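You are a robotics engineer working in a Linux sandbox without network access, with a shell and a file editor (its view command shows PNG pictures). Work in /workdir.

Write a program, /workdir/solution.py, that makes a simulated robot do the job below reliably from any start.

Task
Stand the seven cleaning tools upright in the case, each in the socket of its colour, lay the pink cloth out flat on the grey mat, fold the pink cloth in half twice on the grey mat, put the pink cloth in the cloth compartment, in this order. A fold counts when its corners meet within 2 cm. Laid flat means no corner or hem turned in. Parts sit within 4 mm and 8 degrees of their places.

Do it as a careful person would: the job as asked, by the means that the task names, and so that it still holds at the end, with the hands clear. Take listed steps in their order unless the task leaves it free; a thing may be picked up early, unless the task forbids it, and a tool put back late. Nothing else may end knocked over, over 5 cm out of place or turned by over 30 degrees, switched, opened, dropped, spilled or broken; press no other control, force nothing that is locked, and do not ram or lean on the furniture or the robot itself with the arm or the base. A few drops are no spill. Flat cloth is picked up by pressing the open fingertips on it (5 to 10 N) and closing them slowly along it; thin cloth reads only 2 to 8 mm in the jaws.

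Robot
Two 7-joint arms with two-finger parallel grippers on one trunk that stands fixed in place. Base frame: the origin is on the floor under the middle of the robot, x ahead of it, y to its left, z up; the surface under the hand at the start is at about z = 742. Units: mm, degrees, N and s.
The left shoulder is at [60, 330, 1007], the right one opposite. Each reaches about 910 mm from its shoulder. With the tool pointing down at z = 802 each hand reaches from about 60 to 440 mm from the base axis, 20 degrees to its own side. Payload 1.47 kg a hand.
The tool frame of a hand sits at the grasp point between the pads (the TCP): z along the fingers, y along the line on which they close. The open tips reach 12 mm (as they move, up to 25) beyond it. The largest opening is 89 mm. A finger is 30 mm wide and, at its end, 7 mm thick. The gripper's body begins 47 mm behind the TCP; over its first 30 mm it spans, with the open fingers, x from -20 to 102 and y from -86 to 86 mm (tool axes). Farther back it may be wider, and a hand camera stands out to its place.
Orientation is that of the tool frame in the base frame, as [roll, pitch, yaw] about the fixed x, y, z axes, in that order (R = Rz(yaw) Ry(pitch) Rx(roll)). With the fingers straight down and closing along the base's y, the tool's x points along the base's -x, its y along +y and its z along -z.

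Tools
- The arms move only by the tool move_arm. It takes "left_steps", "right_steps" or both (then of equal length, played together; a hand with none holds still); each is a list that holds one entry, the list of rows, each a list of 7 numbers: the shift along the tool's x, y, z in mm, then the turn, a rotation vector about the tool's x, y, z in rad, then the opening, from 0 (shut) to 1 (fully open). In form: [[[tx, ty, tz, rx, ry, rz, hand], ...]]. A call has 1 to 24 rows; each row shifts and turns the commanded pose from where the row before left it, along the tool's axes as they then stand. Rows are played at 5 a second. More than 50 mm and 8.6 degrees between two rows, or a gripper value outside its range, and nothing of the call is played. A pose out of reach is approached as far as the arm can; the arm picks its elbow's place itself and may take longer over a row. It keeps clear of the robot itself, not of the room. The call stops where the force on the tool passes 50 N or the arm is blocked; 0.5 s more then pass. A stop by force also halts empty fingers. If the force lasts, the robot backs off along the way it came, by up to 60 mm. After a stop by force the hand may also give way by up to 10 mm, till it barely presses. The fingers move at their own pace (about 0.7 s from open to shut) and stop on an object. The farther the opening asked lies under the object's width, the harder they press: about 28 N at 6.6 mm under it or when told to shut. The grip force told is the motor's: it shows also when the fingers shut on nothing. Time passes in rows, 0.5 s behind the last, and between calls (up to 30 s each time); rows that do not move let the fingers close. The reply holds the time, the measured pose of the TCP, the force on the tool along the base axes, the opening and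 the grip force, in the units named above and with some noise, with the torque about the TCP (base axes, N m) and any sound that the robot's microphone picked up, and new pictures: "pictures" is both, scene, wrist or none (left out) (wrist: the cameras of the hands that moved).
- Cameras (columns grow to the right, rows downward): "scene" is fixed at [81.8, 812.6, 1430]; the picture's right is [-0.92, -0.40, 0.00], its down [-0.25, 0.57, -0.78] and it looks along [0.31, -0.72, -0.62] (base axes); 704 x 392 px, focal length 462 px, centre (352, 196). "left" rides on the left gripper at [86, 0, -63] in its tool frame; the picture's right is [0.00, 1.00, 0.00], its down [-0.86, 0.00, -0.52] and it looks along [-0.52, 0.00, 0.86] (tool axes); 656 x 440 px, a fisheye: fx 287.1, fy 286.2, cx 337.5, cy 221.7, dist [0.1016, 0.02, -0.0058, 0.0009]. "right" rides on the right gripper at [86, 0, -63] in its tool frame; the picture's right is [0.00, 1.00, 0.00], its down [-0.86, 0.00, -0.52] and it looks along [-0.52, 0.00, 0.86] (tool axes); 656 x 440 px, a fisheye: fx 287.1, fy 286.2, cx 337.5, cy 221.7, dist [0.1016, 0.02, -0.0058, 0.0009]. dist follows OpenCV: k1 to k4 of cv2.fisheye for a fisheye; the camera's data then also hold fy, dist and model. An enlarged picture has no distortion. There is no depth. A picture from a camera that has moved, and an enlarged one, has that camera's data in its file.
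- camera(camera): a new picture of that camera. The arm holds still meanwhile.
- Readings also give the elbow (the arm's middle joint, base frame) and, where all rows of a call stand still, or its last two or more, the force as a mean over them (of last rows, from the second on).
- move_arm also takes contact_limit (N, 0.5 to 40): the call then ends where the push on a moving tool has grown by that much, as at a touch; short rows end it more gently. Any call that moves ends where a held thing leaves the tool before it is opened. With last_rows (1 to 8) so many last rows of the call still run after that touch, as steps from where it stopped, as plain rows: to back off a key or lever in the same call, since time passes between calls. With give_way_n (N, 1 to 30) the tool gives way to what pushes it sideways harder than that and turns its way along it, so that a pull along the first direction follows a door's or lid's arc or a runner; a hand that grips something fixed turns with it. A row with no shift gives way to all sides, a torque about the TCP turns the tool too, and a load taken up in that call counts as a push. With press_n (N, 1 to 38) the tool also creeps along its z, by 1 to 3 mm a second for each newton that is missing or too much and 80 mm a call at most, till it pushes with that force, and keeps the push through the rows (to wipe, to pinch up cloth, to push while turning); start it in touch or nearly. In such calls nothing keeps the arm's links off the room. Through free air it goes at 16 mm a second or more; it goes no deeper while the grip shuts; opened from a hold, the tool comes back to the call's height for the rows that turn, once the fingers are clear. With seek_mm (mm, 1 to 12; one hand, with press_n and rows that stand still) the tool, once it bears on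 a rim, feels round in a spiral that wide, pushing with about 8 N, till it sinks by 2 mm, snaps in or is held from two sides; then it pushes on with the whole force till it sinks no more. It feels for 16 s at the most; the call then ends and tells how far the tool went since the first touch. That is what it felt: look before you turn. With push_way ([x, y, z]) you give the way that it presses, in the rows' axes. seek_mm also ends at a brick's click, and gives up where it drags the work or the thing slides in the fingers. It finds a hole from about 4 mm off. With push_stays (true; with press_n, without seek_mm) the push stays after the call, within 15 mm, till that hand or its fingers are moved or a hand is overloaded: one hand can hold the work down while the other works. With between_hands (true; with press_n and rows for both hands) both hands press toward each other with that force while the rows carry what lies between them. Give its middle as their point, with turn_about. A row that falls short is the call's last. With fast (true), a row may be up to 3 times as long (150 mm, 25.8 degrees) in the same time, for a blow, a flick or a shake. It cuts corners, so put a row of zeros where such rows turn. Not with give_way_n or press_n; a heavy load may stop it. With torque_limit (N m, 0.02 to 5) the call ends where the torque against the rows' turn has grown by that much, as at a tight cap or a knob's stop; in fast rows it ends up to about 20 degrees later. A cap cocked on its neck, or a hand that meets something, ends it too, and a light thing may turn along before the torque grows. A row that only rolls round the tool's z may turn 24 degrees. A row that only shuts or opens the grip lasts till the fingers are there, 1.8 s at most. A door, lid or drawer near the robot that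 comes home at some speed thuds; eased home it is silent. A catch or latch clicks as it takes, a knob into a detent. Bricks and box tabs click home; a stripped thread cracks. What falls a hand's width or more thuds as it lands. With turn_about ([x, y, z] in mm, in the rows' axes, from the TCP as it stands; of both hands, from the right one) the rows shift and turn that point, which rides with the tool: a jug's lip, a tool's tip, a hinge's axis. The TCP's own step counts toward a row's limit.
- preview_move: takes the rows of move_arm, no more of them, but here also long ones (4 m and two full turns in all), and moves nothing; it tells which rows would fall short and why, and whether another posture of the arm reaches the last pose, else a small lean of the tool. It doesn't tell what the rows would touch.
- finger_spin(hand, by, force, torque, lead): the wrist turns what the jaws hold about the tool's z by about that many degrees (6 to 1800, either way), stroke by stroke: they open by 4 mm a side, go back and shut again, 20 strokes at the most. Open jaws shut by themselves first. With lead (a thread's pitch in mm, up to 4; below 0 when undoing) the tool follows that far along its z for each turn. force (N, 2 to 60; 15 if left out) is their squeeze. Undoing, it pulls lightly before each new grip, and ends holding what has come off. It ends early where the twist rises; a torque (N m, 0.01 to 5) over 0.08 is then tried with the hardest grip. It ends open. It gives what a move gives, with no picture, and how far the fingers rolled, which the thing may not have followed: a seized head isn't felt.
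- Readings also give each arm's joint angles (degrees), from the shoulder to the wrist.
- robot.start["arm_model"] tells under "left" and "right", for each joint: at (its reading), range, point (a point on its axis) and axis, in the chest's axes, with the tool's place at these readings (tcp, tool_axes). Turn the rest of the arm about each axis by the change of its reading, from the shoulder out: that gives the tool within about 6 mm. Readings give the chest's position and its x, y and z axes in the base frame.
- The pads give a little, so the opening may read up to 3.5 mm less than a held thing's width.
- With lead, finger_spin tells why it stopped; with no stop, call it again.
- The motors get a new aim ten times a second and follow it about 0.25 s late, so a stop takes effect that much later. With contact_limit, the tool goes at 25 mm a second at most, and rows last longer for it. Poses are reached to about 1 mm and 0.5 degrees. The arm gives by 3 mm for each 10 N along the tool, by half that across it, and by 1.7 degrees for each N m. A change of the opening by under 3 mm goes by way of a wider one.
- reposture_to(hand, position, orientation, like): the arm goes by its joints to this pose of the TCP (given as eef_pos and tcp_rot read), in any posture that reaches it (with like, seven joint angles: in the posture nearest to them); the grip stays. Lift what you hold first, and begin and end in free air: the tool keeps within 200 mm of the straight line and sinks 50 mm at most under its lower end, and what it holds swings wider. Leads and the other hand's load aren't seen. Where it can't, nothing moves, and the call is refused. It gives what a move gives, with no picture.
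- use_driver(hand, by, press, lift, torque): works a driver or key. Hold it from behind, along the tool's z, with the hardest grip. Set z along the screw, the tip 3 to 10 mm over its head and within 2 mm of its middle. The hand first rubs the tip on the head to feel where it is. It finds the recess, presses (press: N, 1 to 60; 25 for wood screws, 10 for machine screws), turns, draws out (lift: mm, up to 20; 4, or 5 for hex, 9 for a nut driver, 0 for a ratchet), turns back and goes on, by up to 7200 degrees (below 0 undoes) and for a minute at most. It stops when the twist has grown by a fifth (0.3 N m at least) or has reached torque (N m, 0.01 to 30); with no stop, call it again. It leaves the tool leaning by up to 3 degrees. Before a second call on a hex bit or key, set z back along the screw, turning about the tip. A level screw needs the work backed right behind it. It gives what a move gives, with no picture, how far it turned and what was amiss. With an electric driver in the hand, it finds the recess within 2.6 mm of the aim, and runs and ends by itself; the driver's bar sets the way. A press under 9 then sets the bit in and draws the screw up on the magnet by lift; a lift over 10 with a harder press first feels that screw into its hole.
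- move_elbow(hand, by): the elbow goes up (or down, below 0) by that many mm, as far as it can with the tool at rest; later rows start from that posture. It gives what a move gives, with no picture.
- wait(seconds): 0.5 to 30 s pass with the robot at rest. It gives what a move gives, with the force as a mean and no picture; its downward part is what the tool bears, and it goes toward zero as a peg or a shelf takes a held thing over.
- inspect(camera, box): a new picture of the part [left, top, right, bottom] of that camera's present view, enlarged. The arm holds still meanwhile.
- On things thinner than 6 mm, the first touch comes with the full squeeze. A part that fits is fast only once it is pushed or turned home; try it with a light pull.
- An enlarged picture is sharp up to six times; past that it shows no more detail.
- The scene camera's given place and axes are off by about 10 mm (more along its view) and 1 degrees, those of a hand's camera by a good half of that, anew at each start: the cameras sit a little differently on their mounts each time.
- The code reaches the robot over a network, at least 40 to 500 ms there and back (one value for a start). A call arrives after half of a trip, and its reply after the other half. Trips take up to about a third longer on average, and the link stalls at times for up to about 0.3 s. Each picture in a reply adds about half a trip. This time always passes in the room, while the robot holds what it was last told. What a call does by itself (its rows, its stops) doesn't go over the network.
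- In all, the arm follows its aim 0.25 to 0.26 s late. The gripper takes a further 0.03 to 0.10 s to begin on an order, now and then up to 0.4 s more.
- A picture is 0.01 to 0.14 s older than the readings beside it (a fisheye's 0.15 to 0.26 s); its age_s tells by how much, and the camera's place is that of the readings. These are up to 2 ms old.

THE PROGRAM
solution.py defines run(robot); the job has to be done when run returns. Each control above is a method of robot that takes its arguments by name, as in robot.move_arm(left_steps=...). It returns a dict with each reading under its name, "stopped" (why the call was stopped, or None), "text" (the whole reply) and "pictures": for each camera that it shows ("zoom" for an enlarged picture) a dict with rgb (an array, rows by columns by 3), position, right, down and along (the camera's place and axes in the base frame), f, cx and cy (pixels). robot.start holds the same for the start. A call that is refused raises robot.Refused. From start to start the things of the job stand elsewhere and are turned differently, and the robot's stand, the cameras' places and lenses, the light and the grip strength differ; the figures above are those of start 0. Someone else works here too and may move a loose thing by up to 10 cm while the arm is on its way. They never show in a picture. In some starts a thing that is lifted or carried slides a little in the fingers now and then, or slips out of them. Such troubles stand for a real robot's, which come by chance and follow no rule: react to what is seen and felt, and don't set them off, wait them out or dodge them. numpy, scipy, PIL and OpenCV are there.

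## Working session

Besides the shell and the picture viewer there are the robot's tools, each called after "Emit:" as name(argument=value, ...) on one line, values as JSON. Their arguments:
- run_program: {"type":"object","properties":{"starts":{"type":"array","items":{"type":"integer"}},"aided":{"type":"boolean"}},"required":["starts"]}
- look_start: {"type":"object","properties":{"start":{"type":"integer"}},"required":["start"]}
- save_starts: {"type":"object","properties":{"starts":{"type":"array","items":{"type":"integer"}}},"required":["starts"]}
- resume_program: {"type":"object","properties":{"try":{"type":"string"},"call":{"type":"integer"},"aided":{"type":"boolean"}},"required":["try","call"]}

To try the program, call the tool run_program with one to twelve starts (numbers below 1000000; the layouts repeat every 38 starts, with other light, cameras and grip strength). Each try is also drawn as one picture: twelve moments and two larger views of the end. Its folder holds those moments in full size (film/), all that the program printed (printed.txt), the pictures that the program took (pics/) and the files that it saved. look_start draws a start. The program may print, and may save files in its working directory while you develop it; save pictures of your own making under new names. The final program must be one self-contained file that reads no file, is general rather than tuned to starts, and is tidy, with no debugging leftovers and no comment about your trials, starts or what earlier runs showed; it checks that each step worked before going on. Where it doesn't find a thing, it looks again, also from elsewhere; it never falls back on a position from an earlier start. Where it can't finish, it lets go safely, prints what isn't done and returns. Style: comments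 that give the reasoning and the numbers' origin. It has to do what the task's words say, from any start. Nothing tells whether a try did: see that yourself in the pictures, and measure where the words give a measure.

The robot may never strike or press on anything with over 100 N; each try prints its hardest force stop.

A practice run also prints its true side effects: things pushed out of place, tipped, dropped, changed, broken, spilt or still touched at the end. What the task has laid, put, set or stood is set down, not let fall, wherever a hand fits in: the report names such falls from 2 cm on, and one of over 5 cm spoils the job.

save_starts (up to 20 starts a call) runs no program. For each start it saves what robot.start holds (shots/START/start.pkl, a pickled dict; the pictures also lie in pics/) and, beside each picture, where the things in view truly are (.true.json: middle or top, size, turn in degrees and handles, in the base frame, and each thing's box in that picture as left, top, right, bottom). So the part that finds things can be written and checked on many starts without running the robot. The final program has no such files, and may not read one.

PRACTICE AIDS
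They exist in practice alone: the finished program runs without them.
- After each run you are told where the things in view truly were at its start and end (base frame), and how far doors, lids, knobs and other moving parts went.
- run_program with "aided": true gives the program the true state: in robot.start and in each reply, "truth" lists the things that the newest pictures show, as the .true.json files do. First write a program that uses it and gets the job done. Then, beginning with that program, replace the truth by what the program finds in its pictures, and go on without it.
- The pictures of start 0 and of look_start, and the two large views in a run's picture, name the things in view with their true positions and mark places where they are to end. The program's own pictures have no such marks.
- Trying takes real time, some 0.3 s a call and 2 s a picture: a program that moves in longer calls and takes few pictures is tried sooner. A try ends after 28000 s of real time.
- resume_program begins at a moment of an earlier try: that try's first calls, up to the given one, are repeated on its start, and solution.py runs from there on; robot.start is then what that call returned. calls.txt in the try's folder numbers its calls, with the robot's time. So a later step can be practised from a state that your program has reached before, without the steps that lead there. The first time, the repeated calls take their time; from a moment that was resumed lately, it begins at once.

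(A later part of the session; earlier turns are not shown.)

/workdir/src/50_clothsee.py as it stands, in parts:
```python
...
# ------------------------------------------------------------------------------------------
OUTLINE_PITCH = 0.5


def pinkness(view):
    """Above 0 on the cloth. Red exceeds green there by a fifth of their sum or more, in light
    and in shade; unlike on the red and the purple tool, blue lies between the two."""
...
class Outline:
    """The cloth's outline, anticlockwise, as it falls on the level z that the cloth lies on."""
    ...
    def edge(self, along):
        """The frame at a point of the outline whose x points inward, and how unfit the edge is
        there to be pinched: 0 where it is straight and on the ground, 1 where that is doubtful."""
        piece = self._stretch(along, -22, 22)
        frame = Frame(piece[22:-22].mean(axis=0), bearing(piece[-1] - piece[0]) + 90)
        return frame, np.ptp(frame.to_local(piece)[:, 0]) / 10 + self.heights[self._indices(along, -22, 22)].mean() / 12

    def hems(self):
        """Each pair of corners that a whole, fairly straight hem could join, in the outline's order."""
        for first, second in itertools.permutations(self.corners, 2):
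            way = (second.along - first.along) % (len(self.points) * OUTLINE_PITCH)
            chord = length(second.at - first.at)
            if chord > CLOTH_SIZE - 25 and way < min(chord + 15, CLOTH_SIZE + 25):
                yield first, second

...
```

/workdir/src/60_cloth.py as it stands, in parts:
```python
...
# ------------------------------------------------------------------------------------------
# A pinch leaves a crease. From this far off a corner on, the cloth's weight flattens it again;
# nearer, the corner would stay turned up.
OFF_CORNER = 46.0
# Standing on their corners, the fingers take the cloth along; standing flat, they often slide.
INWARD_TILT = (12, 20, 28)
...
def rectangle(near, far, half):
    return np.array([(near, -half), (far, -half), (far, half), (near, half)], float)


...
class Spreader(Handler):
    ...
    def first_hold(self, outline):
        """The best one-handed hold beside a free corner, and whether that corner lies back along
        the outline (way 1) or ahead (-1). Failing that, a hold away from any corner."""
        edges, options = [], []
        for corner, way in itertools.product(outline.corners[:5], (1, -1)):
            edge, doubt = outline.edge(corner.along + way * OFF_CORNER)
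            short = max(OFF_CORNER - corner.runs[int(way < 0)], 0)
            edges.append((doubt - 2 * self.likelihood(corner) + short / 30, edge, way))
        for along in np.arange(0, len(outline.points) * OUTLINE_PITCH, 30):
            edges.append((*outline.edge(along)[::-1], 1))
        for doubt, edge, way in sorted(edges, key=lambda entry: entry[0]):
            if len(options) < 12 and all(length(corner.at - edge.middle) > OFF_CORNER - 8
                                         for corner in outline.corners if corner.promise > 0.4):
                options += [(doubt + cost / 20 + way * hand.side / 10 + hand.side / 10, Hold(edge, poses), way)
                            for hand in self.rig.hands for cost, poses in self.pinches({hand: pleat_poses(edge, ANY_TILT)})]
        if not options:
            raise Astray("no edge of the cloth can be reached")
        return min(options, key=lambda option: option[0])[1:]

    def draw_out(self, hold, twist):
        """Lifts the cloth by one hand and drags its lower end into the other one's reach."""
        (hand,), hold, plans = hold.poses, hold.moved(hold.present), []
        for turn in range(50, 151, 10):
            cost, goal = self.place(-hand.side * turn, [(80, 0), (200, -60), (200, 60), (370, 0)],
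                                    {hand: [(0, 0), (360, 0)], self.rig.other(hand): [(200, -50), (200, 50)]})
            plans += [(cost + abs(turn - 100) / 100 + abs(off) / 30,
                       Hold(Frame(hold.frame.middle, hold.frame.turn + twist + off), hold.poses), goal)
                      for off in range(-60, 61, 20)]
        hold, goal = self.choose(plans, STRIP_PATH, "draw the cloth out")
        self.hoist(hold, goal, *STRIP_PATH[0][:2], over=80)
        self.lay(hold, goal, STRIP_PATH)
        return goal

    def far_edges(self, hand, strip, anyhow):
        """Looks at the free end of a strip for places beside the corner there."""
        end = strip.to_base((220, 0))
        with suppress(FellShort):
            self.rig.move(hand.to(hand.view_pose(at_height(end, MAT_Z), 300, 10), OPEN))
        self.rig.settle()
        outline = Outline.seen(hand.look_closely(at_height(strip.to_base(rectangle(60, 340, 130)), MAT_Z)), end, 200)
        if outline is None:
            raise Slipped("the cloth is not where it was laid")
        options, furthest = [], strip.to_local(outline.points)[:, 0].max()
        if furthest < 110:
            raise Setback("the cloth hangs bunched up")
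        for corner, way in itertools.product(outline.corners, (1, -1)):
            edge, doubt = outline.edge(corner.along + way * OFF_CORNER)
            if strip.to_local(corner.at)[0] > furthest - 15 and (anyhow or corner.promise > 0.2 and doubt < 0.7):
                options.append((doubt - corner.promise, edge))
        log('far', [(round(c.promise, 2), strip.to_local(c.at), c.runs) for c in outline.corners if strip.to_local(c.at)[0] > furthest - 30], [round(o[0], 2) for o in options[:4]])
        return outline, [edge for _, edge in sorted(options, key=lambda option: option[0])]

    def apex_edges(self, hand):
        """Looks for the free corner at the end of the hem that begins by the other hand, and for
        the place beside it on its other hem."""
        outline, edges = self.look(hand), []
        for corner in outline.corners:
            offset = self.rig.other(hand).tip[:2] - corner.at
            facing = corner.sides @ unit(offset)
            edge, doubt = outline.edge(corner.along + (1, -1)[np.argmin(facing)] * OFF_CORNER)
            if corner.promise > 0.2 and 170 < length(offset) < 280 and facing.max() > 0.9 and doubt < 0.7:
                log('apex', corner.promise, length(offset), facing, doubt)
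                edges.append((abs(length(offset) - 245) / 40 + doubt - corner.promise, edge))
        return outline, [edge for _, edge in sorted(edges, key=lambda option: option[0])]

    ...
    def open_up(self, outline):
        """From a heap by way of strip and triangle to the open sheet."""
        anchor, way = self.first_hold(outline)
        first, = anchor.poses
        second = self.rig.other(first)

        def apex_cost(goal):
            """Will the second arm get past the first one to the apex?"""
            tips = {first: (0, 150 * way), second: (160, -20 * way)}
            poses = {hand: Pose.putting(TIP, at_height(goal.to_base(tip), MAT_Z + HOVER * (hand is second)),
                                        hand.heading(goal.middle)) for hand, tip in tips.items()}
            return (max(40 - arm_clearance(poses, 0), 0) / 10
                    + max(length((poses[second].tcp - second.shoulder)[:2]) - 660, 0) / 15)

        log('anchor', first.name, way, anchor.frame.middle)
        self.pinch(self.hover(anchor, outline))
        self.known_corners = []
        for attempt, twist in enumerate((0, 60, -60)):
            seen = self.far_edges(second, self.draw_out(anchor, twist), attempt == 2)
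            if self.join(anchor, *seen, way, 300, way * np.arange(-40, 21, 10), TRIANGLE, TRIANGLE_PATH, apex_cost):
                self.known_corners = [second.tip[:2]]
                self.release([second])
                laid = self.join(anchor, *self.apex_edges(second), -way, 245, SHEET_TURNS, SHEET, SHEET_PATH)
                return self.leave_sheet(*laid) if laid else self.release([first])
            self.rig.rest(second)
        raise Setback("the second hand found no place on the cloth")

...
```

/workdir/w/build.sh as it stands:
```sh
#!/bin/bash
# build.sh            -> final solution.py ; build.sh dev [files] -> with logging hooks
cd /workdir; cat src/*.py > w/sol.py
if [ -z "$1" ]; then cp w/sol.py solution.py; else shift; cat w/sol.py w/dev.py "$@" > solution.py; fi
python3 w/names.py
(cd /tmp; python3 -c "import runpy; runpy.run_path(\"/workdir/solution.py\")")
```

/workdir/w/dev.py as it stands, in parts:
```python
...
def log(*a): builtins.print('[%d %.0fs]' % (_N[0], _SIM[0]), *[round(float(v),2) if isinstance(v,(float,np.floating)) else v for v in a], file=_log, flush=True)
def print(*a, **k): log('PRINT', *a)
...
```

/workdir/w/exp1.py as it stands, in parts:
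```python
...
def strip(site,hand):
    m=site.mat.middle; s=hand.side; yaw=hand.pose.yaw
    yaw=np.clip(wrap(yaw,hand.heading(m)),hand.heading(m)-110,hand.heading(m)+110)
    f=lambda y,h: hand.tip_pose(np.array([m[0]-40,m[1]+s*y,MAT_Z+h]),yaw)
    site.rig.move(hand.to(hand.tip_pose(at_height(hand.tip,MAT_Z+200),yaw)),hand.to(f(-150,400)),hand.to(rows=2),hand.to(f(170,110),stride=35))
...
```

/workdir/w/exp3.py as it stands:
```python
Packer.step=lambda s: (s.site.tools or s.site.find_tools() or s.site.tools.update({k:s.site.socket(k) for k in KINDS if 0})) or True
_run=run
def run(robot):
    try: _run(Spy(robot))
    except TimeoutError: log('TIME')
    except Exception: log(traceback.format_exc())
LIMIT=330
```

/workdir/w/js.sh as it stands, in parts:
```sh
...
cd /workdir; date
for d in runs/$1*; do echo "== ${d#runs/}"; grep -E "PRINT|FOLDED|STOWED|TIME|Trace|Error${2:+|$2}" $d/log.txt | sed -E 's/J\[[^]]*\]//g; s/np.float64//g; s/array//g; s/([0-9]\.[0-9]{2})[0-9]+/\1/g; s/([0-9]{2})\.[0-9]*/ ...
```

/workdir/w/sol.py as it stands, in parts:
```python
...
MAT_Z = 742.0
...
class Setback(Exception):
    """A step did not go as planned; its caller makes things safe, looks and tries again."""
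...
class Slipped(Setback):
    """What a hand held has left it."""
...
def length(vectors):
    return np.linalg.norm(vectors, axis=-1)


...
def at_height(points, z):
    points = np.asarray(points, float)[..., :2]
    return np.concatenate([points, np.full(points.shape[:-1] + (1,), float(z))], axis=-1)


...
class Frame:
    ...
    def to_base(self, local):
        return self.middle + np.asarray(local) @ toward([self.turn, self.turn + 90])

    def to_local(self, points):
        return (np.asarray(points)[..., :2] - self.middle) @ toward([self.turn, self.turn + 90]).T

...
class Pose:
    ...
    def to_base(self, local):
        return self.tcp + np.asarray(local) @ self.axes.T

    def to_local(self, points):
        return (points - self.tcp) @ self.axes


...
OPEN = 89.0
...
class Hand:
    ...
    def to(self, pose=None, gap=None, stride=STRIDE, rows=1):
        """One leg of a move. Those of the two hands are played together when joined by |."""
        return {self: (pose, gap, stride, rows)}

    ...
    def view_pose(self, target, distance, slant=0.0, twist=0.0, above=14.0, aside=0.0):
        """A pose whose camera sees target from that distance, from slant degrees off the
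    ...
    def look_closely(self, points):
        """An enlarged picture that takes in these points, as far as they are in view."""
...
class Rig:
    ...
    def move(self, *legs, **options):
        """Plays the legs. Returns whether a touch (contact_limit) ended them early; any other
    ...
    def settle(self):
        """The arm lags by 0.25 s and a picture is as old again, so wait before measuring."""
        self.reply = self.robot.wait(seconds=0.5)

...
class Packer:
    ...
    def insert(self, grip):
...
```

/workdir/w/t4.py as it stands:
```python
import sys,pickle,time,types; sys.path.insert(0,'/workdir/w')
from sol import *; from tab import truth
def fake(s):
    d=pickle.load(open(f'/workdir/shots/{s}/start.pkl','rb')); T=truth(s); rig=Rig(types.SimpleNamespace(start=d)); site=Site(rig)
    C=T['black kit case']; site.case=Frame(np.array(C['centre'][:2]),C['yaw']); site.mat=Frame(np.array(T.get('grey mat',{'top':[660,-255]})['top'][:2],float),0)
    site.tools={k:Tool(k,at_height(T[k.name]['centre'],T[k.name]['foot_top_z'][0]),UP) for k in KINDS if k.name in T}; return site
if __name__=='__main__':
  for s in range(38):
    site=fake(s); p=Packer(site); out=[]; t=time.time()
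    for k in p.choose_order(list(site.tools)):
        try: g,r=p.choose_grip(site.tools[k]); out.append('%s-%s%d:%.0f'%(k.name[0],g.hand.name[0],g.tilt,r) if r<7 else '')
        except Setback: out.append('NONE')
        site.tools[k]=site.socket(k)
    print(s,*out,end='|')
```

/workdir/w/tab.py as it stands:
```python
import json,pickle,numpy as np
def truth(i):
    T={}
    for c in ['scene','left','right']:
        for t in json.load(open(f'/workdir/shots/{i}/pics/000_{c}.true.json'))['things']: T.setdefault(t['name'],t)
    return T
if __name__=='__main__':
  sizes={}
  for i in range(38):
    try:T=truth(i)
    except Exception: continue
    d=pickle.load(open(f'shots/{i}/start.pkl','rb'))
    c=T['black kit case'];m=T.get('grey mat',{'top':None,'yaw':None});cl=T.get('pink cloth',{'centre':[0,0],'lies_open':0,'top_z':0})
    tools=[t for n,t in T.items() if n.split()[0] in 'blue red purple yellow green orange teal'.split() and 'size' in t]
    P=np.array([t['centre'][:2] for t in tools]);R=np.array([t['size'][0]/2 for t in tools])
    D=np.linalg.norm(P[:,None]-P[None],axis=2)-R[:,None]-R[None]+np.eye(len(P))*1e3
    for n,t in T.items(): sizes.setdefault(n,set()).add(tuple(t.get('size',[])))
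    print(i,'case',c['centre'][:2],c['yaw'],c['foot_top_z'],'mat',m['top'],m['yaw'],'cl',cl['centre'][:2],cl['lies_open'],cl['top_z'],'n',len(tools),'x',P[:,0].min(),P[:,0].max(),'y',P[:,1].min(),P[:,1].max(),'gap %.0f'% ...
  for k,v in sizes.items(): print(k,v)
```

```bash
cd /workdir/w; ./build.sh dev w/hooks.py w/exp3.py; (python3 t4.py > t4.out 2>&1 &) ; python3 t10.py 16 2>&1 | cut -c1-400 | head -40; sleep 20; cat t4.out; cat t8.py
```

```text
NOPINCH [('right', array([ 610., -425.,  918.])), ('left', array([ 572., -258.,  768.]))] ['lreach', 'lreach', 'lreach', 'lreach', 'lreach', 'lreach', 'lreach', 'lreach+arms11', 'lreach+arms-16', 'lreach+arms-16', 'lreach+arms-26', 'lreach+arms-26', 'lreach+arms2', 'lreach+arms2']
NOROOM lay the cloth down 7
   10.7 turn 150 [59, -120] ['ok', 'lroom', 'lroom']
   11.3 turn 170 [79, -100] ['ok', 'ok', 'lroom']
   11.3 turn 160 [69, -110] ['ok', 'lroom', 'lroom']
   11.6 turn 180 [89, -90] ['ok', 'ok', 'lroom']
   11.7 turn 140 [49, -130] ['ok', 'ok', 'lroom']
NOROOM lay the cloth down 7
   10.6 turn 150 [59, -120] ['ok', 'lroom', 'lroom']
   11.2 turn 170 [79, -100] ['ok', 'ok', 'lroom']
   11.2 turn 160 [69, -110] ['ok', 'lroom', 'lroom']
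   11.5 turn 180 [89, -90] ['ok', 'ok', 'lroom']
   11.6 turn 140 [49, -130] ['ok', 'ok', 'lroom']
NOPINCH [('right', array([ 625., -428.,  918.])), ('left', array([ 572., -258.,  768.]))] ['lreach', 'lreach', 'lreach', 'lreach', 'lreach', 'lreach', 'lreach', 'lreach', 'lreach', 'lreach', 'lreach+arms4', 'lreach+arms4', 'lreach+arms-10', 'lreach+arms-10']
NOROOM lay the cloth down 7
   10.4 turn 150 [60, -120] ['ok', 'lroom', 'lroom']
   11.0 turn 160 [70, -110] ['ok', 'lroom', 'lroom']
   11.0 turn 170 [80, -100] ['ok', 'ok', 'lroom']
   11.3 turn 140 [50, -130] ['ok', 'ok', 'lroom']
   11.4 turn 180 [90, -90] ['ok', 'ok', 'lroom']
NOROOM lay the cloth down 7
   10.3 turn 150 [60, -120] ['ok', 'lroom', 'lroom']
   10.9 turn 160 [70, -110] ['ok', 'lroom', 'lroom']
   11.0 turn 170 [80, -100] ['ok', 'ok', 'lroom']
   11.3 turn 140 [50, -130] ['ok', 'ok', 'lroom']
   11.3 turn 180 [90, -90] ['ok', 'ok', 'lroom']
NOROOM lay the cloth down 7
   11.0 turn 150 [60, -120] ['ok', 'lroom', 'lroom']
   11.5 turn 170 [80, -100] ['ok', 'ok', 'lroom']
   11.5 turn 160 [70, -110] ['ok', 'lroom', 'lroom']
   11.7 turn 180 [90, -90] ['ok', 'ok', 'lroom']
   12.0 turn 140 [50, -130] ['ok', 'ok', 'lroom']
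NOROOM lay the cloth down 7
   10.9 turn 150 [60, -120] ['ok', 'lroom', 'lroom']
   11.4 turn 170 [80, -100] ['ok', 'ok', 'lroom']
   11.5 turn 160 [70, -110] ['ok', 'lroom', 'lroom']
   11.7 turn 180 [90, -90] ['ok', 'ok', 'lroom']
   11.9 turn 140 [50, -130] ['ok', 'ok', 'lroom']
NOROOM lay the cloth down 7
   10.8 turn 150 [60, -120] ['ok', 'lroom', 'lroom']
# dry run of the cloth motions with a kinematic fake robot
from t4 import *
class Dry:
    def __init__(s,start): s.start=start; s.r=dict(start); s.n=0
    def move_arm(s,**k):
        for h,side in (('left',1),('right',-1)):
            for row in k.get(h+'_steps',[[]])[0][:4 if k.get('contact_limit')==2 else 99]:
                assert length(np.array(row[:3]))<50.01 and np.degrees(length(np.array(row[3:6])))<8.61,row
                R=Rotation.from_euler('xyz',s.r[h+'_tcp_rot'],degrees=True)
                s.r[h+'_eef_pos']=s.r[h+'_eef_pos']+R.apply(row[:3]); s.r[h+'_tcp_rot']=(R*Rotation.from_rotvec(row[3:6])).as_euler('xyz',degrees=True); s.r[h+'_finger_gap']=max(2.4,89*row[6]); s.r[h+'_joint angles']=EASY_POSTURE
        s.n+=len(next(iter(k.values()))[0])*.2+.5
        s.r['stopped']='as much as was asked' if k.get('contact_limit')==2 else None; return s.r
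    def __getattr__(s,n): return lambda **k: s.r
def dry(s):
    site=fake(s); site.tools={k:site.socket(k) for k in KINDS}; site.rig.robot=Dry(site.rig.robot.start)
    for h in site.rig.hands: site.rig.rest(h)
    return site
def poly(P): return Outline(np.concatenate([np.linspace(a,b,int(length(b-a)*2),endpoint=False) for a,b in zip(P,np.roll(P,-1,0))]))
if __name__=='__main__':
  for s in (0,1,11,16):
    site=dry(s); f=Folder(site); M=site.mat.to_base
    outs=iter([poly(M([(-60,-60),(60,-60),(60,60),(-60,60)])),poly(M([(-165,140),(40,-125),(140,-115),(130,-20)])),poly(M([(-140,140),(-140,-140),(140,-140),(140,140)]))])
    f.look=lambda *a: next(outs); import sol; sol.log=print; t=time.time()
    f.spread(); print(s,site.rig.robot.n,time.time()-t)
```

Emit:
look_start(start=16)

```text
time_s: 0.0
left_eef_pos: [489.3, 213.7, 985.3]
left_tcp_rot: [180.0, 0.0, -179.9]
left_force: [0.6, -0.1, -0.4]
left_moment: [0.0, -0.04, 0.0]
left_finger_gap: 88.8
left_grasp_force: 0.0
left_joint angles: [103.7, -33.2, -74.7, 117.9, -33.2, 74.7, -138.4]
left_elbow: [146.1, 463.4, 1259.7]
right_eef_pos: [455.8, -252.9, 999.6]
right_tcp_rot: [-180.0, 0.0, 180.0]
right_force: [-0.3, 0.5, -0.3]
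right_moment: [-0.02, 0.01, -0.01]
right_finger_gap: 88.8
right_grasp_force: 0.0
right_joint angles: [89.1, -38.7, -62.5, 123.9, -34.5, 78.7, -139.6]
right_elbow: [103.3, -493.0, 1249.1]
chest position: [0.0, -0.1, 1007.2]
chest axes: [[1.0, 0.0004, 0.0], [-0.0004, 1.0, 0.0], [0.0, 0.0, 1.0]]
pictures: runs/061_start16/pics/000_scene.png, runs/061_start16/pics/000_right.png, runs/061_start16/pics/000_left.png
```

View /workdir/runs/061_start16/pics/000_scene.png

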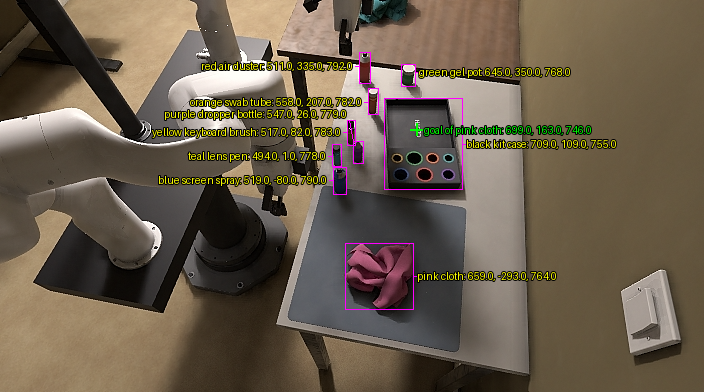

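```bash
cd /workdir/w; sleep 45; cat t4.out; python3 -c "
from tab import truth
import numpy as np
for s in range(38):
    T=truth(s); m=T.get('grey mat',{'top':[660,-255]})['top']; c=T['black kit case']
    print(s,np.round(m[:2]).astype(int).tolist(),np.round(np.subtract(c['centre'][:2],m[:2])).astype(int).tolist(),int(c['yaw']),end=' | ')
"
```

```text
0       |1       |2       |3       |4       |5       |6       |7       |8       |9       |10       |11   y-l20:7    |12       |13       |14       |15       |16       |17       |18       |19       |20       |21       |22       |23       |24       |25     g-l20:4  t-l20:5|26       |27       |28       |29       |30       |31       |32       |33       |34       |35       |36       |37       |0 [410, -155] [130, 334] 2 | 1 [560, -105] [95, 349] -17 | 2 [510, -155] [159, 440] 95 | 3 [560, -155] [113, 470] 13 | 4 [610, -55] [108, 357] 44 | 5 [560, -155] [159, 405] 79 | 6 [510, -55] [132, 416] -20 | 7 [560, -155] [58, 399] -94 | 8 [560, -105] [100, 392] -88 | 9 [510, -155] [70, 375] -75 | 10 [560, -105] [121, 383] -108 | 11 [610, 45] [141, 383] -96 | 12 [510, -155] [103, 351] -111 | 13 [410, -155] [43, 387] 76 | 14 [560, -55] [107, 373] -40 | 15 [560, -105] [103, 410] -24 | 16 [660, -255] [49, 364] 101 | 17 [660, -255] [12, 572] -41 | 18 [410, -155] [115, 373] 71 | 19 [510, -55] [149, 407] 119 | 20 [510, -155] [85, 456] -83 | 21 [560, -155] [82, 373] 31 | 22 [610, -155] [138, 375] 12 | 23 [510, -155] [57, 379] -90 | 24 [610, -155] [119, 401] -18 | 25 [610, -105] [156, 378] -172 | 26 [560, -55] [121, 382] 34 | 27 [610, -105] [123, 476] 97 | 28 [510, -155] [111, 427] -159 | 29 [510, -105] [141, 391] 17 | 30 [510, -55] [109, 395] 16 | 31 [610, -155] [56, 562] 91 | 32 [560, -55] [33, 375] 94 | 33 [510, -155] [107, 307] 3 | 34 [510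, -155] [57, 341] 16 | 35 [560, -55] [107, 355] 176 | 36 [610, -105] [38, 376] -99 | 37 [560, -105] [82, 343] -113 | 
```

```bash
cd /workdir; python3 -c "
import sys; sys.path.insert(0,'w')
from tab import truth
print([s for s in range(38) if 'grey mat' not in truth(s)], truth(17)['pink cloth']['centre'], truth(17).get('grey mat'))"; ls runs/058_start4/o*.png runs/058_start1/o*.png | tr '\n' ' '; python3 w/mont.py 4 1400 runs/058_start4/o0092.png runs/058_start4/o0101.png runs/058_start4/o0110.png runs/058_start4/o0186.png runs/058_start22/o0090.png runs/058_start22/o0099.png runs/058_start1/o0087.png runs/058_start24/o0092.png
```

```text
[17] [524.0, -75.0, 762.0] None
runs/058_start1/o0056.png runs/058_start1/o0060.png runs/058_start1/o0087.png runs/058_start1/o0097.png runs/058_start1/o0106.png runs/058_start1/o0117.png runs/058_start1/o0121.png runs/058_start1/o0148.png runs/058_start1/o0157.png runs/058_start1/o0166.png runs/058_start1/o0177.png runs/058_start4/o0057.png runs/058_start4/o0061.png runs/058_start4/o0092.png runs/058_start4/o0101.png runs/058_start4/o0110.png runs/058_start4/o0131.png runs/058_start4/o0156.png runs/058_start4/o0160.png runs/058_start4/o0186.png 
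```

View /workdir/w/a.png

```text
read_image /workdir/w/a.png failed: ret.returncode=1, ret.stderr=b'convert: the picture is 5600x2800 pixels; each side may be at most 4096\n'
```

```bash
cd /workdir; python3 w/mont.py 4 340 runs/058_start4/o0092.png runs/058_start4/o0101.png runs/058_start4/o0110.png runs/058_start4/o0186.png runs/058_start22/o0090.png runs/058_start22/o0099.png runs/058_start1/o0087.png runs/058_start24/o0092.png
```

```text
(no output)
```

View /workdir/w/a.png

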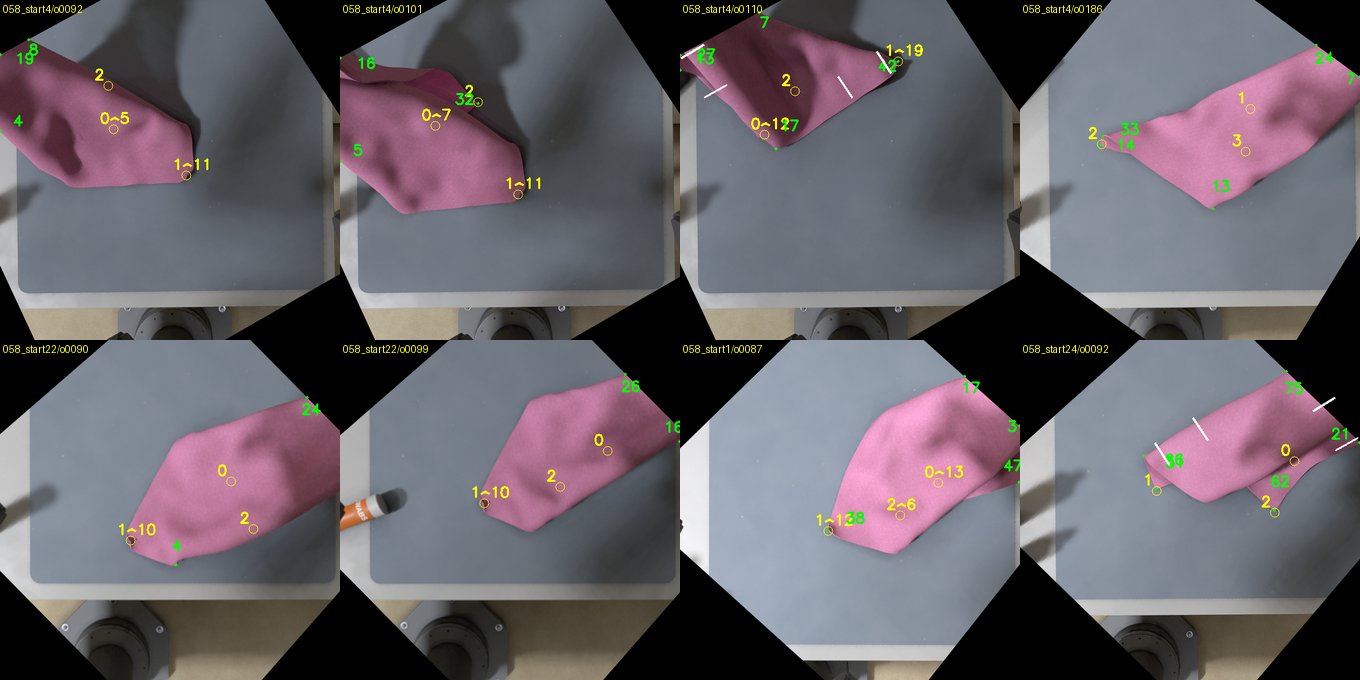

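```bash
cd /workdir; for s in 4 22 1 27 7 18; do echo == $s; grep -E "outline|hang" runs/058_start$s/log.txt | sed -E 's/outline area//; s/truth//' | cut -c1-170 | head -14; done; python3 -c "
import sys; sys.path.insert(0,'w')
from tab import truth
print(truth(4)['pink cloth'])"
```

```text
== 4
[57 93s]  0.26 open 0.24 top 800.0  [[577, 43, 750], [634, -9, 743], [624, -56, 754], [714, 90, 743]]
[61 97s]  0.26 open 0.24 top 800.0  [[577, 43, 750], [634, -9, 743], [624, -56, 754], [714, 90, 743]]
[86 142s] hang max 83 [[448, 2, 185], [479, -16, 119], [475, 41, 180], [415, 17, 348]] top 384.0
[92 155s]  0.35 open 0.27 top 906.0  [[609, 9, 747], [555, -75, 753], [661, 17, 743], [685, 138, 870]]
[96 164s] hang max 119 [[440, -5, 170], [525, -53, 101], [456, 11, 154], [417, 14, 349]] top 380.0
[101 175s]  0.38 open 0.32 top 904.0  [[612, 30, 749], [533, -66, 753], [642, -18, 743], [684, 135, 866]]
[105 186s] hang max 102 [[454, -8, 180], [435, 93, 99], [394, 21, 160], [404, -12, 348]] top 386.0
[110 196s]  0.3 open 0.27 top 906.0  [[601, 40, 754], [680, -110, 761], [655, 9, 743], [664, 156, 877]]
[121 222s]   . e_arm 23 {'contact_limit': 2} 10r L [659.   99.1 996.5] F[-0.3 -2.3 -0.4] g2.0/24 J[  5  33  19  70   1  74 -70] R [ 682.7 -197.4  997. ] F[ 0.   2.2 -0.8]
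[123 223s] hang max 53 [[218, 6, 90], [248, -152, 228], [248, 26, 50], [219, 189, 212]] top 248.0
[131 237s]  0.52 open 0.5 top 776.0  [[589, -34, 743], [468, -189, 748], [646, -16, 743], [456, 139, 750]]
[142 262s]   . e_arm 19 {'contact_limit': 2} 6r L [437.1  71.3 999.2] F[-0.5 -1.5 -0.1] g2.0/23 J[ 28  -8   1 122  13  60 -66] R [ 437.4 -159.5 1002.3] F[-0.1  2.3 -0.7] 
[144 262s] hang max 0 [[200, -144, 39], [227, 94, 29], [191, 118, 249], [190, -145, 221]] top 249.0
[156 290s]  0.93 open 0.92 top 760.0  [[478, 103, 749], [478, -164, 754], [738, -178, 743], [730, 82, 747]]
== 22
[57 96s]  0.26 open 0.25 top 810.0  [[494, -73, 752], [556, -118, 743], [572, -158, 754], [605, 0, 743]]
[61 100s]  0.26 open 0.25 top 810.0  [[494, -73, 752], [556, -118, 743], [572, -158, 754], [605, 0, 743]]
[85 144s] hang max 106 [[412, -31, 173], [515, 12, 91], [438, 34, 161], [424, 22, 351]] top 384.0
[90 156s]  0.42 open 0.33 top 903.0  [[539, -211, 743], [470, -93, 752], [483, -237, 743], [572, -349, 863]]
[94 166s] hang max 109 [[403, -12, 171], [501, -29, 84], [417, -10, 151], [439, 7, 351]] top 386.0
[99 178s]  0.33 open 0.28 top 906.0  [[575, -254, 743], [513, -109, 752], [533, -198, 743], [568, -334, 873]]
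[103 189s] hang max 105 [[444, -4, 176], [411, 77, 80], [458, 10, 147], [409, 13, 348]] top 384.0
[108 200s]  0.14 open 0.18 top 905.0  [[454, -230, 743], [352, -355, 603], [403, -206, 744], [417, -356, 870]]
[124 230s]  0.31 open 0.32 top 798.0  [[529, -225, 743], [379, -231, 728], [464, -198, 743], [624, -179, 743]]
[128 233s]  0.31 open 0.32 top 798.0  [[529, -225, 743], [379, -231, 728], [464, -198, 743], [624, -179, 743]]
[149 274s] hang max 119 [[384, -41, 217], [432, 2, 296], [438, -10, 115], [432, 55, 75]] top 380.0
[154 286s]  0.39 open 0.34 top 902.0  [[591, -336, 743], [556, -327, 819], [532, -141, 745], [426, -171, 744]]
[170 315s]  0.32 open 0.32 top 790.0  [[645, -225, 744], [584, -162, 764], [532, -141, 746], [426, -171, 743]]
[174 318s]  0.32 open 0.32 top 790.0  [[645, -225, 744], [584, -162, 764], [532, -141, 746], [426, -171, 743]]
== 1
[56 102s]  0.28 open 0.28 top 796.0  [[452, -50, 761], [508, -105, 743], [482, -160, 745], [592, -44, 743]]
[60 107s]  0.28 open 0.28 top 796.0  [[452, -50, 761], [508, -105, 743], [482, -160, 745], [592, -44, 743]]
[82 153s] hang max 105 [[475, 21, 205], [511, -34, 97], [451, 40, 142], [401, 18, 337]] top 386.0
[87 166s]  0.38 open 0.32 top 906.0  [[559, -189, 755], [505, -65, 754], [523, -148, 748], [631, -307, 856]]
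[92 179s] hang max 100 [[445, -25, 202], [445, -88, 94], [456, -2, 143], [430, 24, 337]] top 387.0
[97 192s]  0.3 open 0.3 top 906.0  [[721, -171, 743], [516, -56, 754], [576, -154, 743], [713, -224, 851]]
[101 204s] hang max 110 [[405, 12, 202], [456, 86, 88], [409, 0, 140], [425, -25, 336]] top 385.0
[106 216s]  0.3 open 0.26 top 904.0  [[586, -240, 743], [473, -123, 774], [537, -152, 743], [656, -278, 851]]
[117 238s]  0.22 open 0.21 top 780.0  [[590, -195, 753], [477, -122, 774], [535, -154, 743], [599, -119, 759]]
[121 243s]  0.22 open 0.21 top 780.0  [[590, -195, 753], [477, -122, 774], [535, -154, 743], [599, -119, 759]]
[143 285s] hang max 75 [[418, 3, 371], [465, 39, 197], [397, -5, 304], [451, -30, 312]] top 395.0
[148 297s]  0.07 open 0.14 top 917.0  [[637, -284, 892], [563, -226, 767], [654, -291, 823], [652, -244, 835]]
[152 308s] hang max 74 [[422, 3, 373], [485, -21, 200], [409, 15, 301], [406, -35, 312]] top 396.0
[157 320s]  0.05 open 0.16 top 916.0  [[717, -209, 893], [655, -146, 778], [721, -222, 822], [749, -191, 834]]
== 27
[57 106s]  0.27 open 0.26 top 811.0  [[535, -96, 760], [574, -154, 743], [561, -210, 744], [644, -94, 743]]
[61 111s]  0.27 open 0.26 top 811.0  [[535, -96, 760], [574, -154, 743], [561, -210, 744], [644, -94, 743]]
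[84 158s] hang max 113 [[431, 27, 181], [468, -7, 79], [510, -47, 160], [432, 4, 357]] top 395.0
[89 171s]  0.4 open 0.33 top 916.0  [[594, -204, 743], [552, -33, 752], [594, -89, 753], [627, -272, 878]]
[101 203s]   . e_arm 22 {'contact_limit': 2} 12r L [422.1  -8.9 996.4] F[ 1.4 -2.3  0.3] g3.2/4 J[ 18  -3  21 118  11  56 -45] R [ 492.4 -292.6  996.4] F[ 0.   0.5 -0.1] 
[103 204s] hang max 75 [[204, 4, 99], [235, -144, 187], [252, 29, 46], [216, 157, 214]] top 254.0
[111 220s]  0.52 open 0.51 top 783.0  [[559, -126, 743], [614, 33, 746], [481, -178, 745], [692, -258, 751]]
[122 250s]   . e_arm 18 {'contact_limit': 2} 9r L [ 733.3   26.6 1000.5] F[ 0.2 -0.5  0.1] g2.6/5 J[ 10  46  20  53  -3  65 -66] R [ 737.3 -232.8 1001.1] F[ 0.   1.9 -0.2
[124 252s] hang max 0 [[229, -141, 29], [232, 117, 16], [208, 131, 207], [208, -141, 221]] top 258.0
[136 277s]  0.91 open 0.89 top 760.0  [[709, -236, 751], [710, 34, 749], [443, 33, 744], [486, -227, 743]]
[140 281s]  0.91 open 0.89 top 760.0  [[709, -236, 751], [710, 34, 749], [443, 33, 744], [486, -227, 743]]
[162 331s]   . e_arm 14 {'contact_limit': 2} 7r L [ 428.1   25.2 1002.3] F[ 0.4 -0.9 -0.1] g2.7/28 J[  1  -6  33 118  15  61 -65] R [ 429.9 -223.2 1003.1] F[-0.9  1.3  0.
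[164 332s] hang max 0 [[202, 136, 234], [206, -135, 208], [213, -138, 32], [220, 132, 33]] top 255.0
[176 359s]  0.93 open 0.92 top 763.0  [[722, -231, 745], [726, 21, 746], [466, 39, 745], [469, -232, 755]]
== 7
[57 104s]  0.33 open 0.32 top 796.0  [[494, -69, 757], [564, -99, 743], [570, -166, 765], [652, -12, 743]]
[61 108s]  0.33 open 0.32 top 796.0  [[494, -69, 757], [564, -99, 743], [570, -166, 765], [652, -12, 743]]
[85 159s] hang max 112 [[365, 51, 166], [461, -49, 38], [423, 13, 123], [415, 13, 352]] top 382.0
[90 171s]  0.38 open 0.35 top 903.0  [[516, -220, 743], [506, -40, 746], [499, -160, 743], [596, -332, 867]]
[101 201s]   . e_arm 17 {'contact_limit': 2} 9r L [420.6  -2.1 996.8] F[ 0.1 -1.4 -0.1] g2.1/22 J[  2  -4  36 118  14  58 -58] R [ 408.5 -324.6  996. ] F[ 0.6  2.  -0.6] 
[103 202s] hang max 66 [[181, 31, 82], [189, -151, 185], [204, -31, 84], [214, 184, 202]] top 242.0
[112 220s]  0.5 open 0.48 top 774.0  [[515, -187, 743], [618, -33, 743], [495, -124, 743], [608, -342, 741]]
[123 254s]   . e_arm 15 {'contact_limit': 2} 7r L [ 694.3  -16.6 1001.4] F[ 0.5 -0.3 -0.5] g2.8/5 J[ 17  44  16  53   0  69 -58] R [ 716.4 -273.  1001.7] F[-0.5  1.1  0. 
[125 255s] hang max 0 [[230, -135, 11], [228, 127, 10], [213, 127, 206], [213, -147, 205]] top 244.0
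[137 282s]  0.98 open 0.96 top 758.0  [[702, -285, 750], [679, -12, 751], [410, -39, 743], [427, -305, 743]]
[141 286s]  0.98 open 0.96 top 758.0  [[702, -285, 750], [679, -12, 751], [410, -39, 743], [427, -305, 743]]
[163 338s]   . e_arm 14 {'contact_limit': 2} 7r L [ 687.4   -2.7 1003.1] F[ 0.3 -1.5 -0.1] g2.8/6 J[ 35  46  -8  47  -5  77 125] R [ 714.6 -260.5 1002.2] F[-0.2  2.  -0.3
[165 339s] hang max 0 [[222, 141, 22], [207, 131, 207], [205, -141, 209], [209, -132, 14]] top 249.0
[178 368s]  0.93 open 0.92 top 763.0  [[666, -8, 749], [402, -31, 745], [417, -297, 743], [684, -277, 743]]
== 18
[58 95s]  0.26 open 0.26 top 802.0  [[364, -175, 756], [420, -201, 743], [410, -270, 766], [460, -118, 743]]
[62 98s]  0.26 open 0.26 top 802.0  [[364, -175, 756], [420, -201, 743], [410, -270, 766], [460, -118, 743]]
[84 136s] hang max 100 [[463, 11, 162], [532, 2, 105], [428, 93, 209], [418, -34, 339]] top 388.0
[89 149s]  0.37 open 0.35 top 911.0  [[424, -245, 744], [383, -114, 744], [509, -261, 750], [547, -327, 860]]
[101 173s]   . e_arm 22 {'contact_limit': 2} 11r L [564.3 -11.5 996.1] F[ 0.5 -1.9 -0.7] g9.6/24 J[ 20  22  12  86   6  66 -60] R [ 584.7 -314.9  994.6] F[-0.4  1.4 -0.2]
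[103 174s] hang max 67 [[206, 7, 85], [197, 165, 201], [211, -60, 82], [250, -181, 195]] top 247.0
[111 188s]  0.46 open 0.47 top 776.0  [[513, -136, 744], [355, 5, 743], [509, -216, 748], [411, -340, 741]]
[122 213s]   . e_arm 19 {'contact_limit': 2} 7r L [ 279.2  -27.3 1002. ] F[ 0.4 -1.6 -0.4] g2.2/25 J[ 46 -19   9 133  11  56 -41] R [ 283.6 -253.9 1000.9] F[-0.9  1.   0.
[124 214s] hang max 0 [[218, -122, 217], [225, -112, 22], [205, 158, 46], [195, 145, 193]] top 249.0
[136 240s]  0.94 open 0.93 top 761.0  [[579, -11, 745], [309, -13, 746], [324, -289, 743], [590, -260, 761]]
[140 243s]  0.94 open 0.93 top 761.0  [[579, -11, 745], [309, -13, 746], [324, -289, 743], [590, -260, 761]]
[163 288s]   . e_arm 13 {'contact_limit': 2} 5r L [ 579.   -30.3 1002.7] F[ 1.  -1.9 -0.7] g9.7/22 J[ 23  27  11  78   6  70 -62] R [ 580.8 -279.2 1002.5] F[1.  1.8 0.1] 
[165 288s] hang max 0 [[224, 139, 33], [197, 134, 213], [211, -135, 207], [230, -125, 26]] top 250.0
[177 312s]  0.94 open 0.92 top 762.0  [[548, -16, 746], [283, -20, 749], [303, -289, 743], [547, -284, 762]]
{'name': 'pink cloth', 'centre': [662.0, -2.0, 762.0], 'corners': [[577.0, 43.0, 750.0], [635.0, -65.0, 752.0], [718.0, -48.0, 749.0], [714.0, 90.0, 743.0]], 'top_z': 800.0, 'own_corners': [[577.0, 43.0, 750.0], [634.0, -9.0, 743.0], [624.0, -56.0, 754.0], [714.0, 90.0, 743.0]], 'lies_open': 0.24, 'box': [238, 163, 305, 215]}
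```

```bash
cd /workdir; cat w/sub.py; python3 - <<'E'
import sys; sys.path.insert(0,'w')
p='src/60_cloth.py'; s=open(p).read()
a=s.index("    def far_edges("); b=s.index("    def apex_edges(")
s=s[:a]+'''    def far_edges(self, hand, strip):
        """Looks at the free end of a strip for places beside the corner there, which may be
        curled or half hidden. This hold only has to stretch the strip, so any near it will do."""
        end = strip.to_base((220, 0))
        with suppress(FellShort):
            self.rig.move(hand.to(hand.view_pose(at_height(end, MAT_Z), 300, 10), OPEN))
        self.rig.settle()
        outline = Outline.seen(hand.look_closely(at_height(strip.to_base(rectangle(60, 340, 130)), MAT_Z)), end, 200)
        if outline is None:
            raise Slipped("the cloth is not where it was laid")
        distances = length(outline.points - strip.middle) * (strip.to_local(outline.points)[:, 0] > 60)
        if distances.max() < 140:
            raise Setback("the cloth hangs bunched up")
        ends = [corner.along for corner in outline.corners
                if corner.promise > 0.2 and length(corner.at - strip.middle) > distances.max() - 15]
        edges = [outline.edge(along + way * OFF_CORNER) for along in (*ends, np.argmax(distances) * OUTLINE_PITCH) for way in (1, -1)]
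        log('far', distances.max(), [(round(c.promise, 2), strip.to_local(c.at), c.runs) for c in outline.corners if c.along in ends], [round(e[1], 2) for e in edges])
        return outline, [edge for edge, _ in sorted(edges, key=lambda option: option[1]) if outline.off_corners(edge)]

'''+s[b:]
s=s.replace('''            if len(options) < 12 and all(length(corner.at - edge.middle) > OFF_CORNER - 8
                                         for corner in outline.corners if corner.promise > 0.4):
''','''            if len(options) < 12 and outline.off_corners(edge):
''')
s=s.replace('''        for attempt, twist in enumerate((0, 60, -60)):
            seen = self.far_edges(second, self.draw_out(anchor, twist), attempt == 2)
''','''        for twist in (0, 60, -60):
            seen = self.far_edges(second, self.draw_out(anchor, twist))
''')
s=s.replace('''# A pinch leaves a crease. From this far off a corner on, the cloth's weight flattens it again;
# nearer, the corner would stay turned up.
OFF_CORNER = 46.0
''','')
s=s.replace("[(80, 0), (200, -60), (200, 60), (370, 0)]","[(80, 0), (200, -90), (200, 90), (300, -90), (300, 90), (370, 0)]")
open(p,'w').write(s)
p='src/50_clothsee.py'; s=open(p).read()
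s=s.replace('''OUTLINE_PITCH = 0.5
''','''OUTLINE_PITCH = 0.5
# A pinch leaves a crease. From this far off a corner on, the cloth's weight flattens it again;
# nearer, the corner would stay turned up.
OFF_CORNER = 46.0
''')
s=s.replace('''    def hems(self):
''','''    def off_corners(self, edge):
        return all(length(corner.at - edge.middle) > OFF_CORNER - 8 for corner in self.corners if corner.promise > 0.4)

    def hems(self):
''')
open(p,'w').write(s)
E
sed -i 's/LIMIT=330/LIMIT=400/' w/exp3.py; w/build.sh dev w/hooks.py w/exp3.py; cd w; python3 t9.py 1 22 2>&1 | cut -c1-900
```

```text
def sub(p,a,b):
    p='/workdir/'+p; s=open(p).read(); assert s.count(a)==1,(s.count(a),a); open(p,'w').write(s.replace(a,b))
def between(p,a,b,new):
    p='/workdir/'+p; s=open(p).read(); i=s.index(a); j=s.index(b,i) if b else len(s); open(p,'w').write(s[:i]+new+s[j:])
1 [ 560. -105.] anchor right 1 [546 -45] @[75 -180]/120 [11] clr181 @[65 0]/170 [27, 21] clr111 @[-95 10]/0 [19, 19] | @[90 5]/-180 [19, 19] | pull 180 70 [11, 12] | pull -0 60 [12, 12] | pull -0 65 [12, 12] | pull 180 65 [12, 14] | fold 1 180 240 [12 12] @[25 45]/-120 [15, 37] | fold 2 -210 -180 [12 20] @[45 5]/-180 [30, 38] | stow 180 -107 [0] @[162 381]/-107 [0] | sim 343 cpu 4
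22 [ 610. -155.] anchor right 1 [567 -25] @[95 -135]/130 [11] clr122 @[45 0]/-180 [25, 23] clr82 @[-105  15]/0 [19, 19] | @[85 10]/-180 [19, 19] | pull 180 80 [23, 11] | pull 0 50 [12, 11] | pull -0 60 [12, 11] | pull 180 70 [23, 20] | fold 1 0 70 [12 12] @[-35 -85]/70 [36, 36] | fold 2 160 180 [20 12] @[-10 50]/-180 [30, 40] | stow 180 -78 [0] @[181 435]/-78 [5] | sim 354 cpu 4
```

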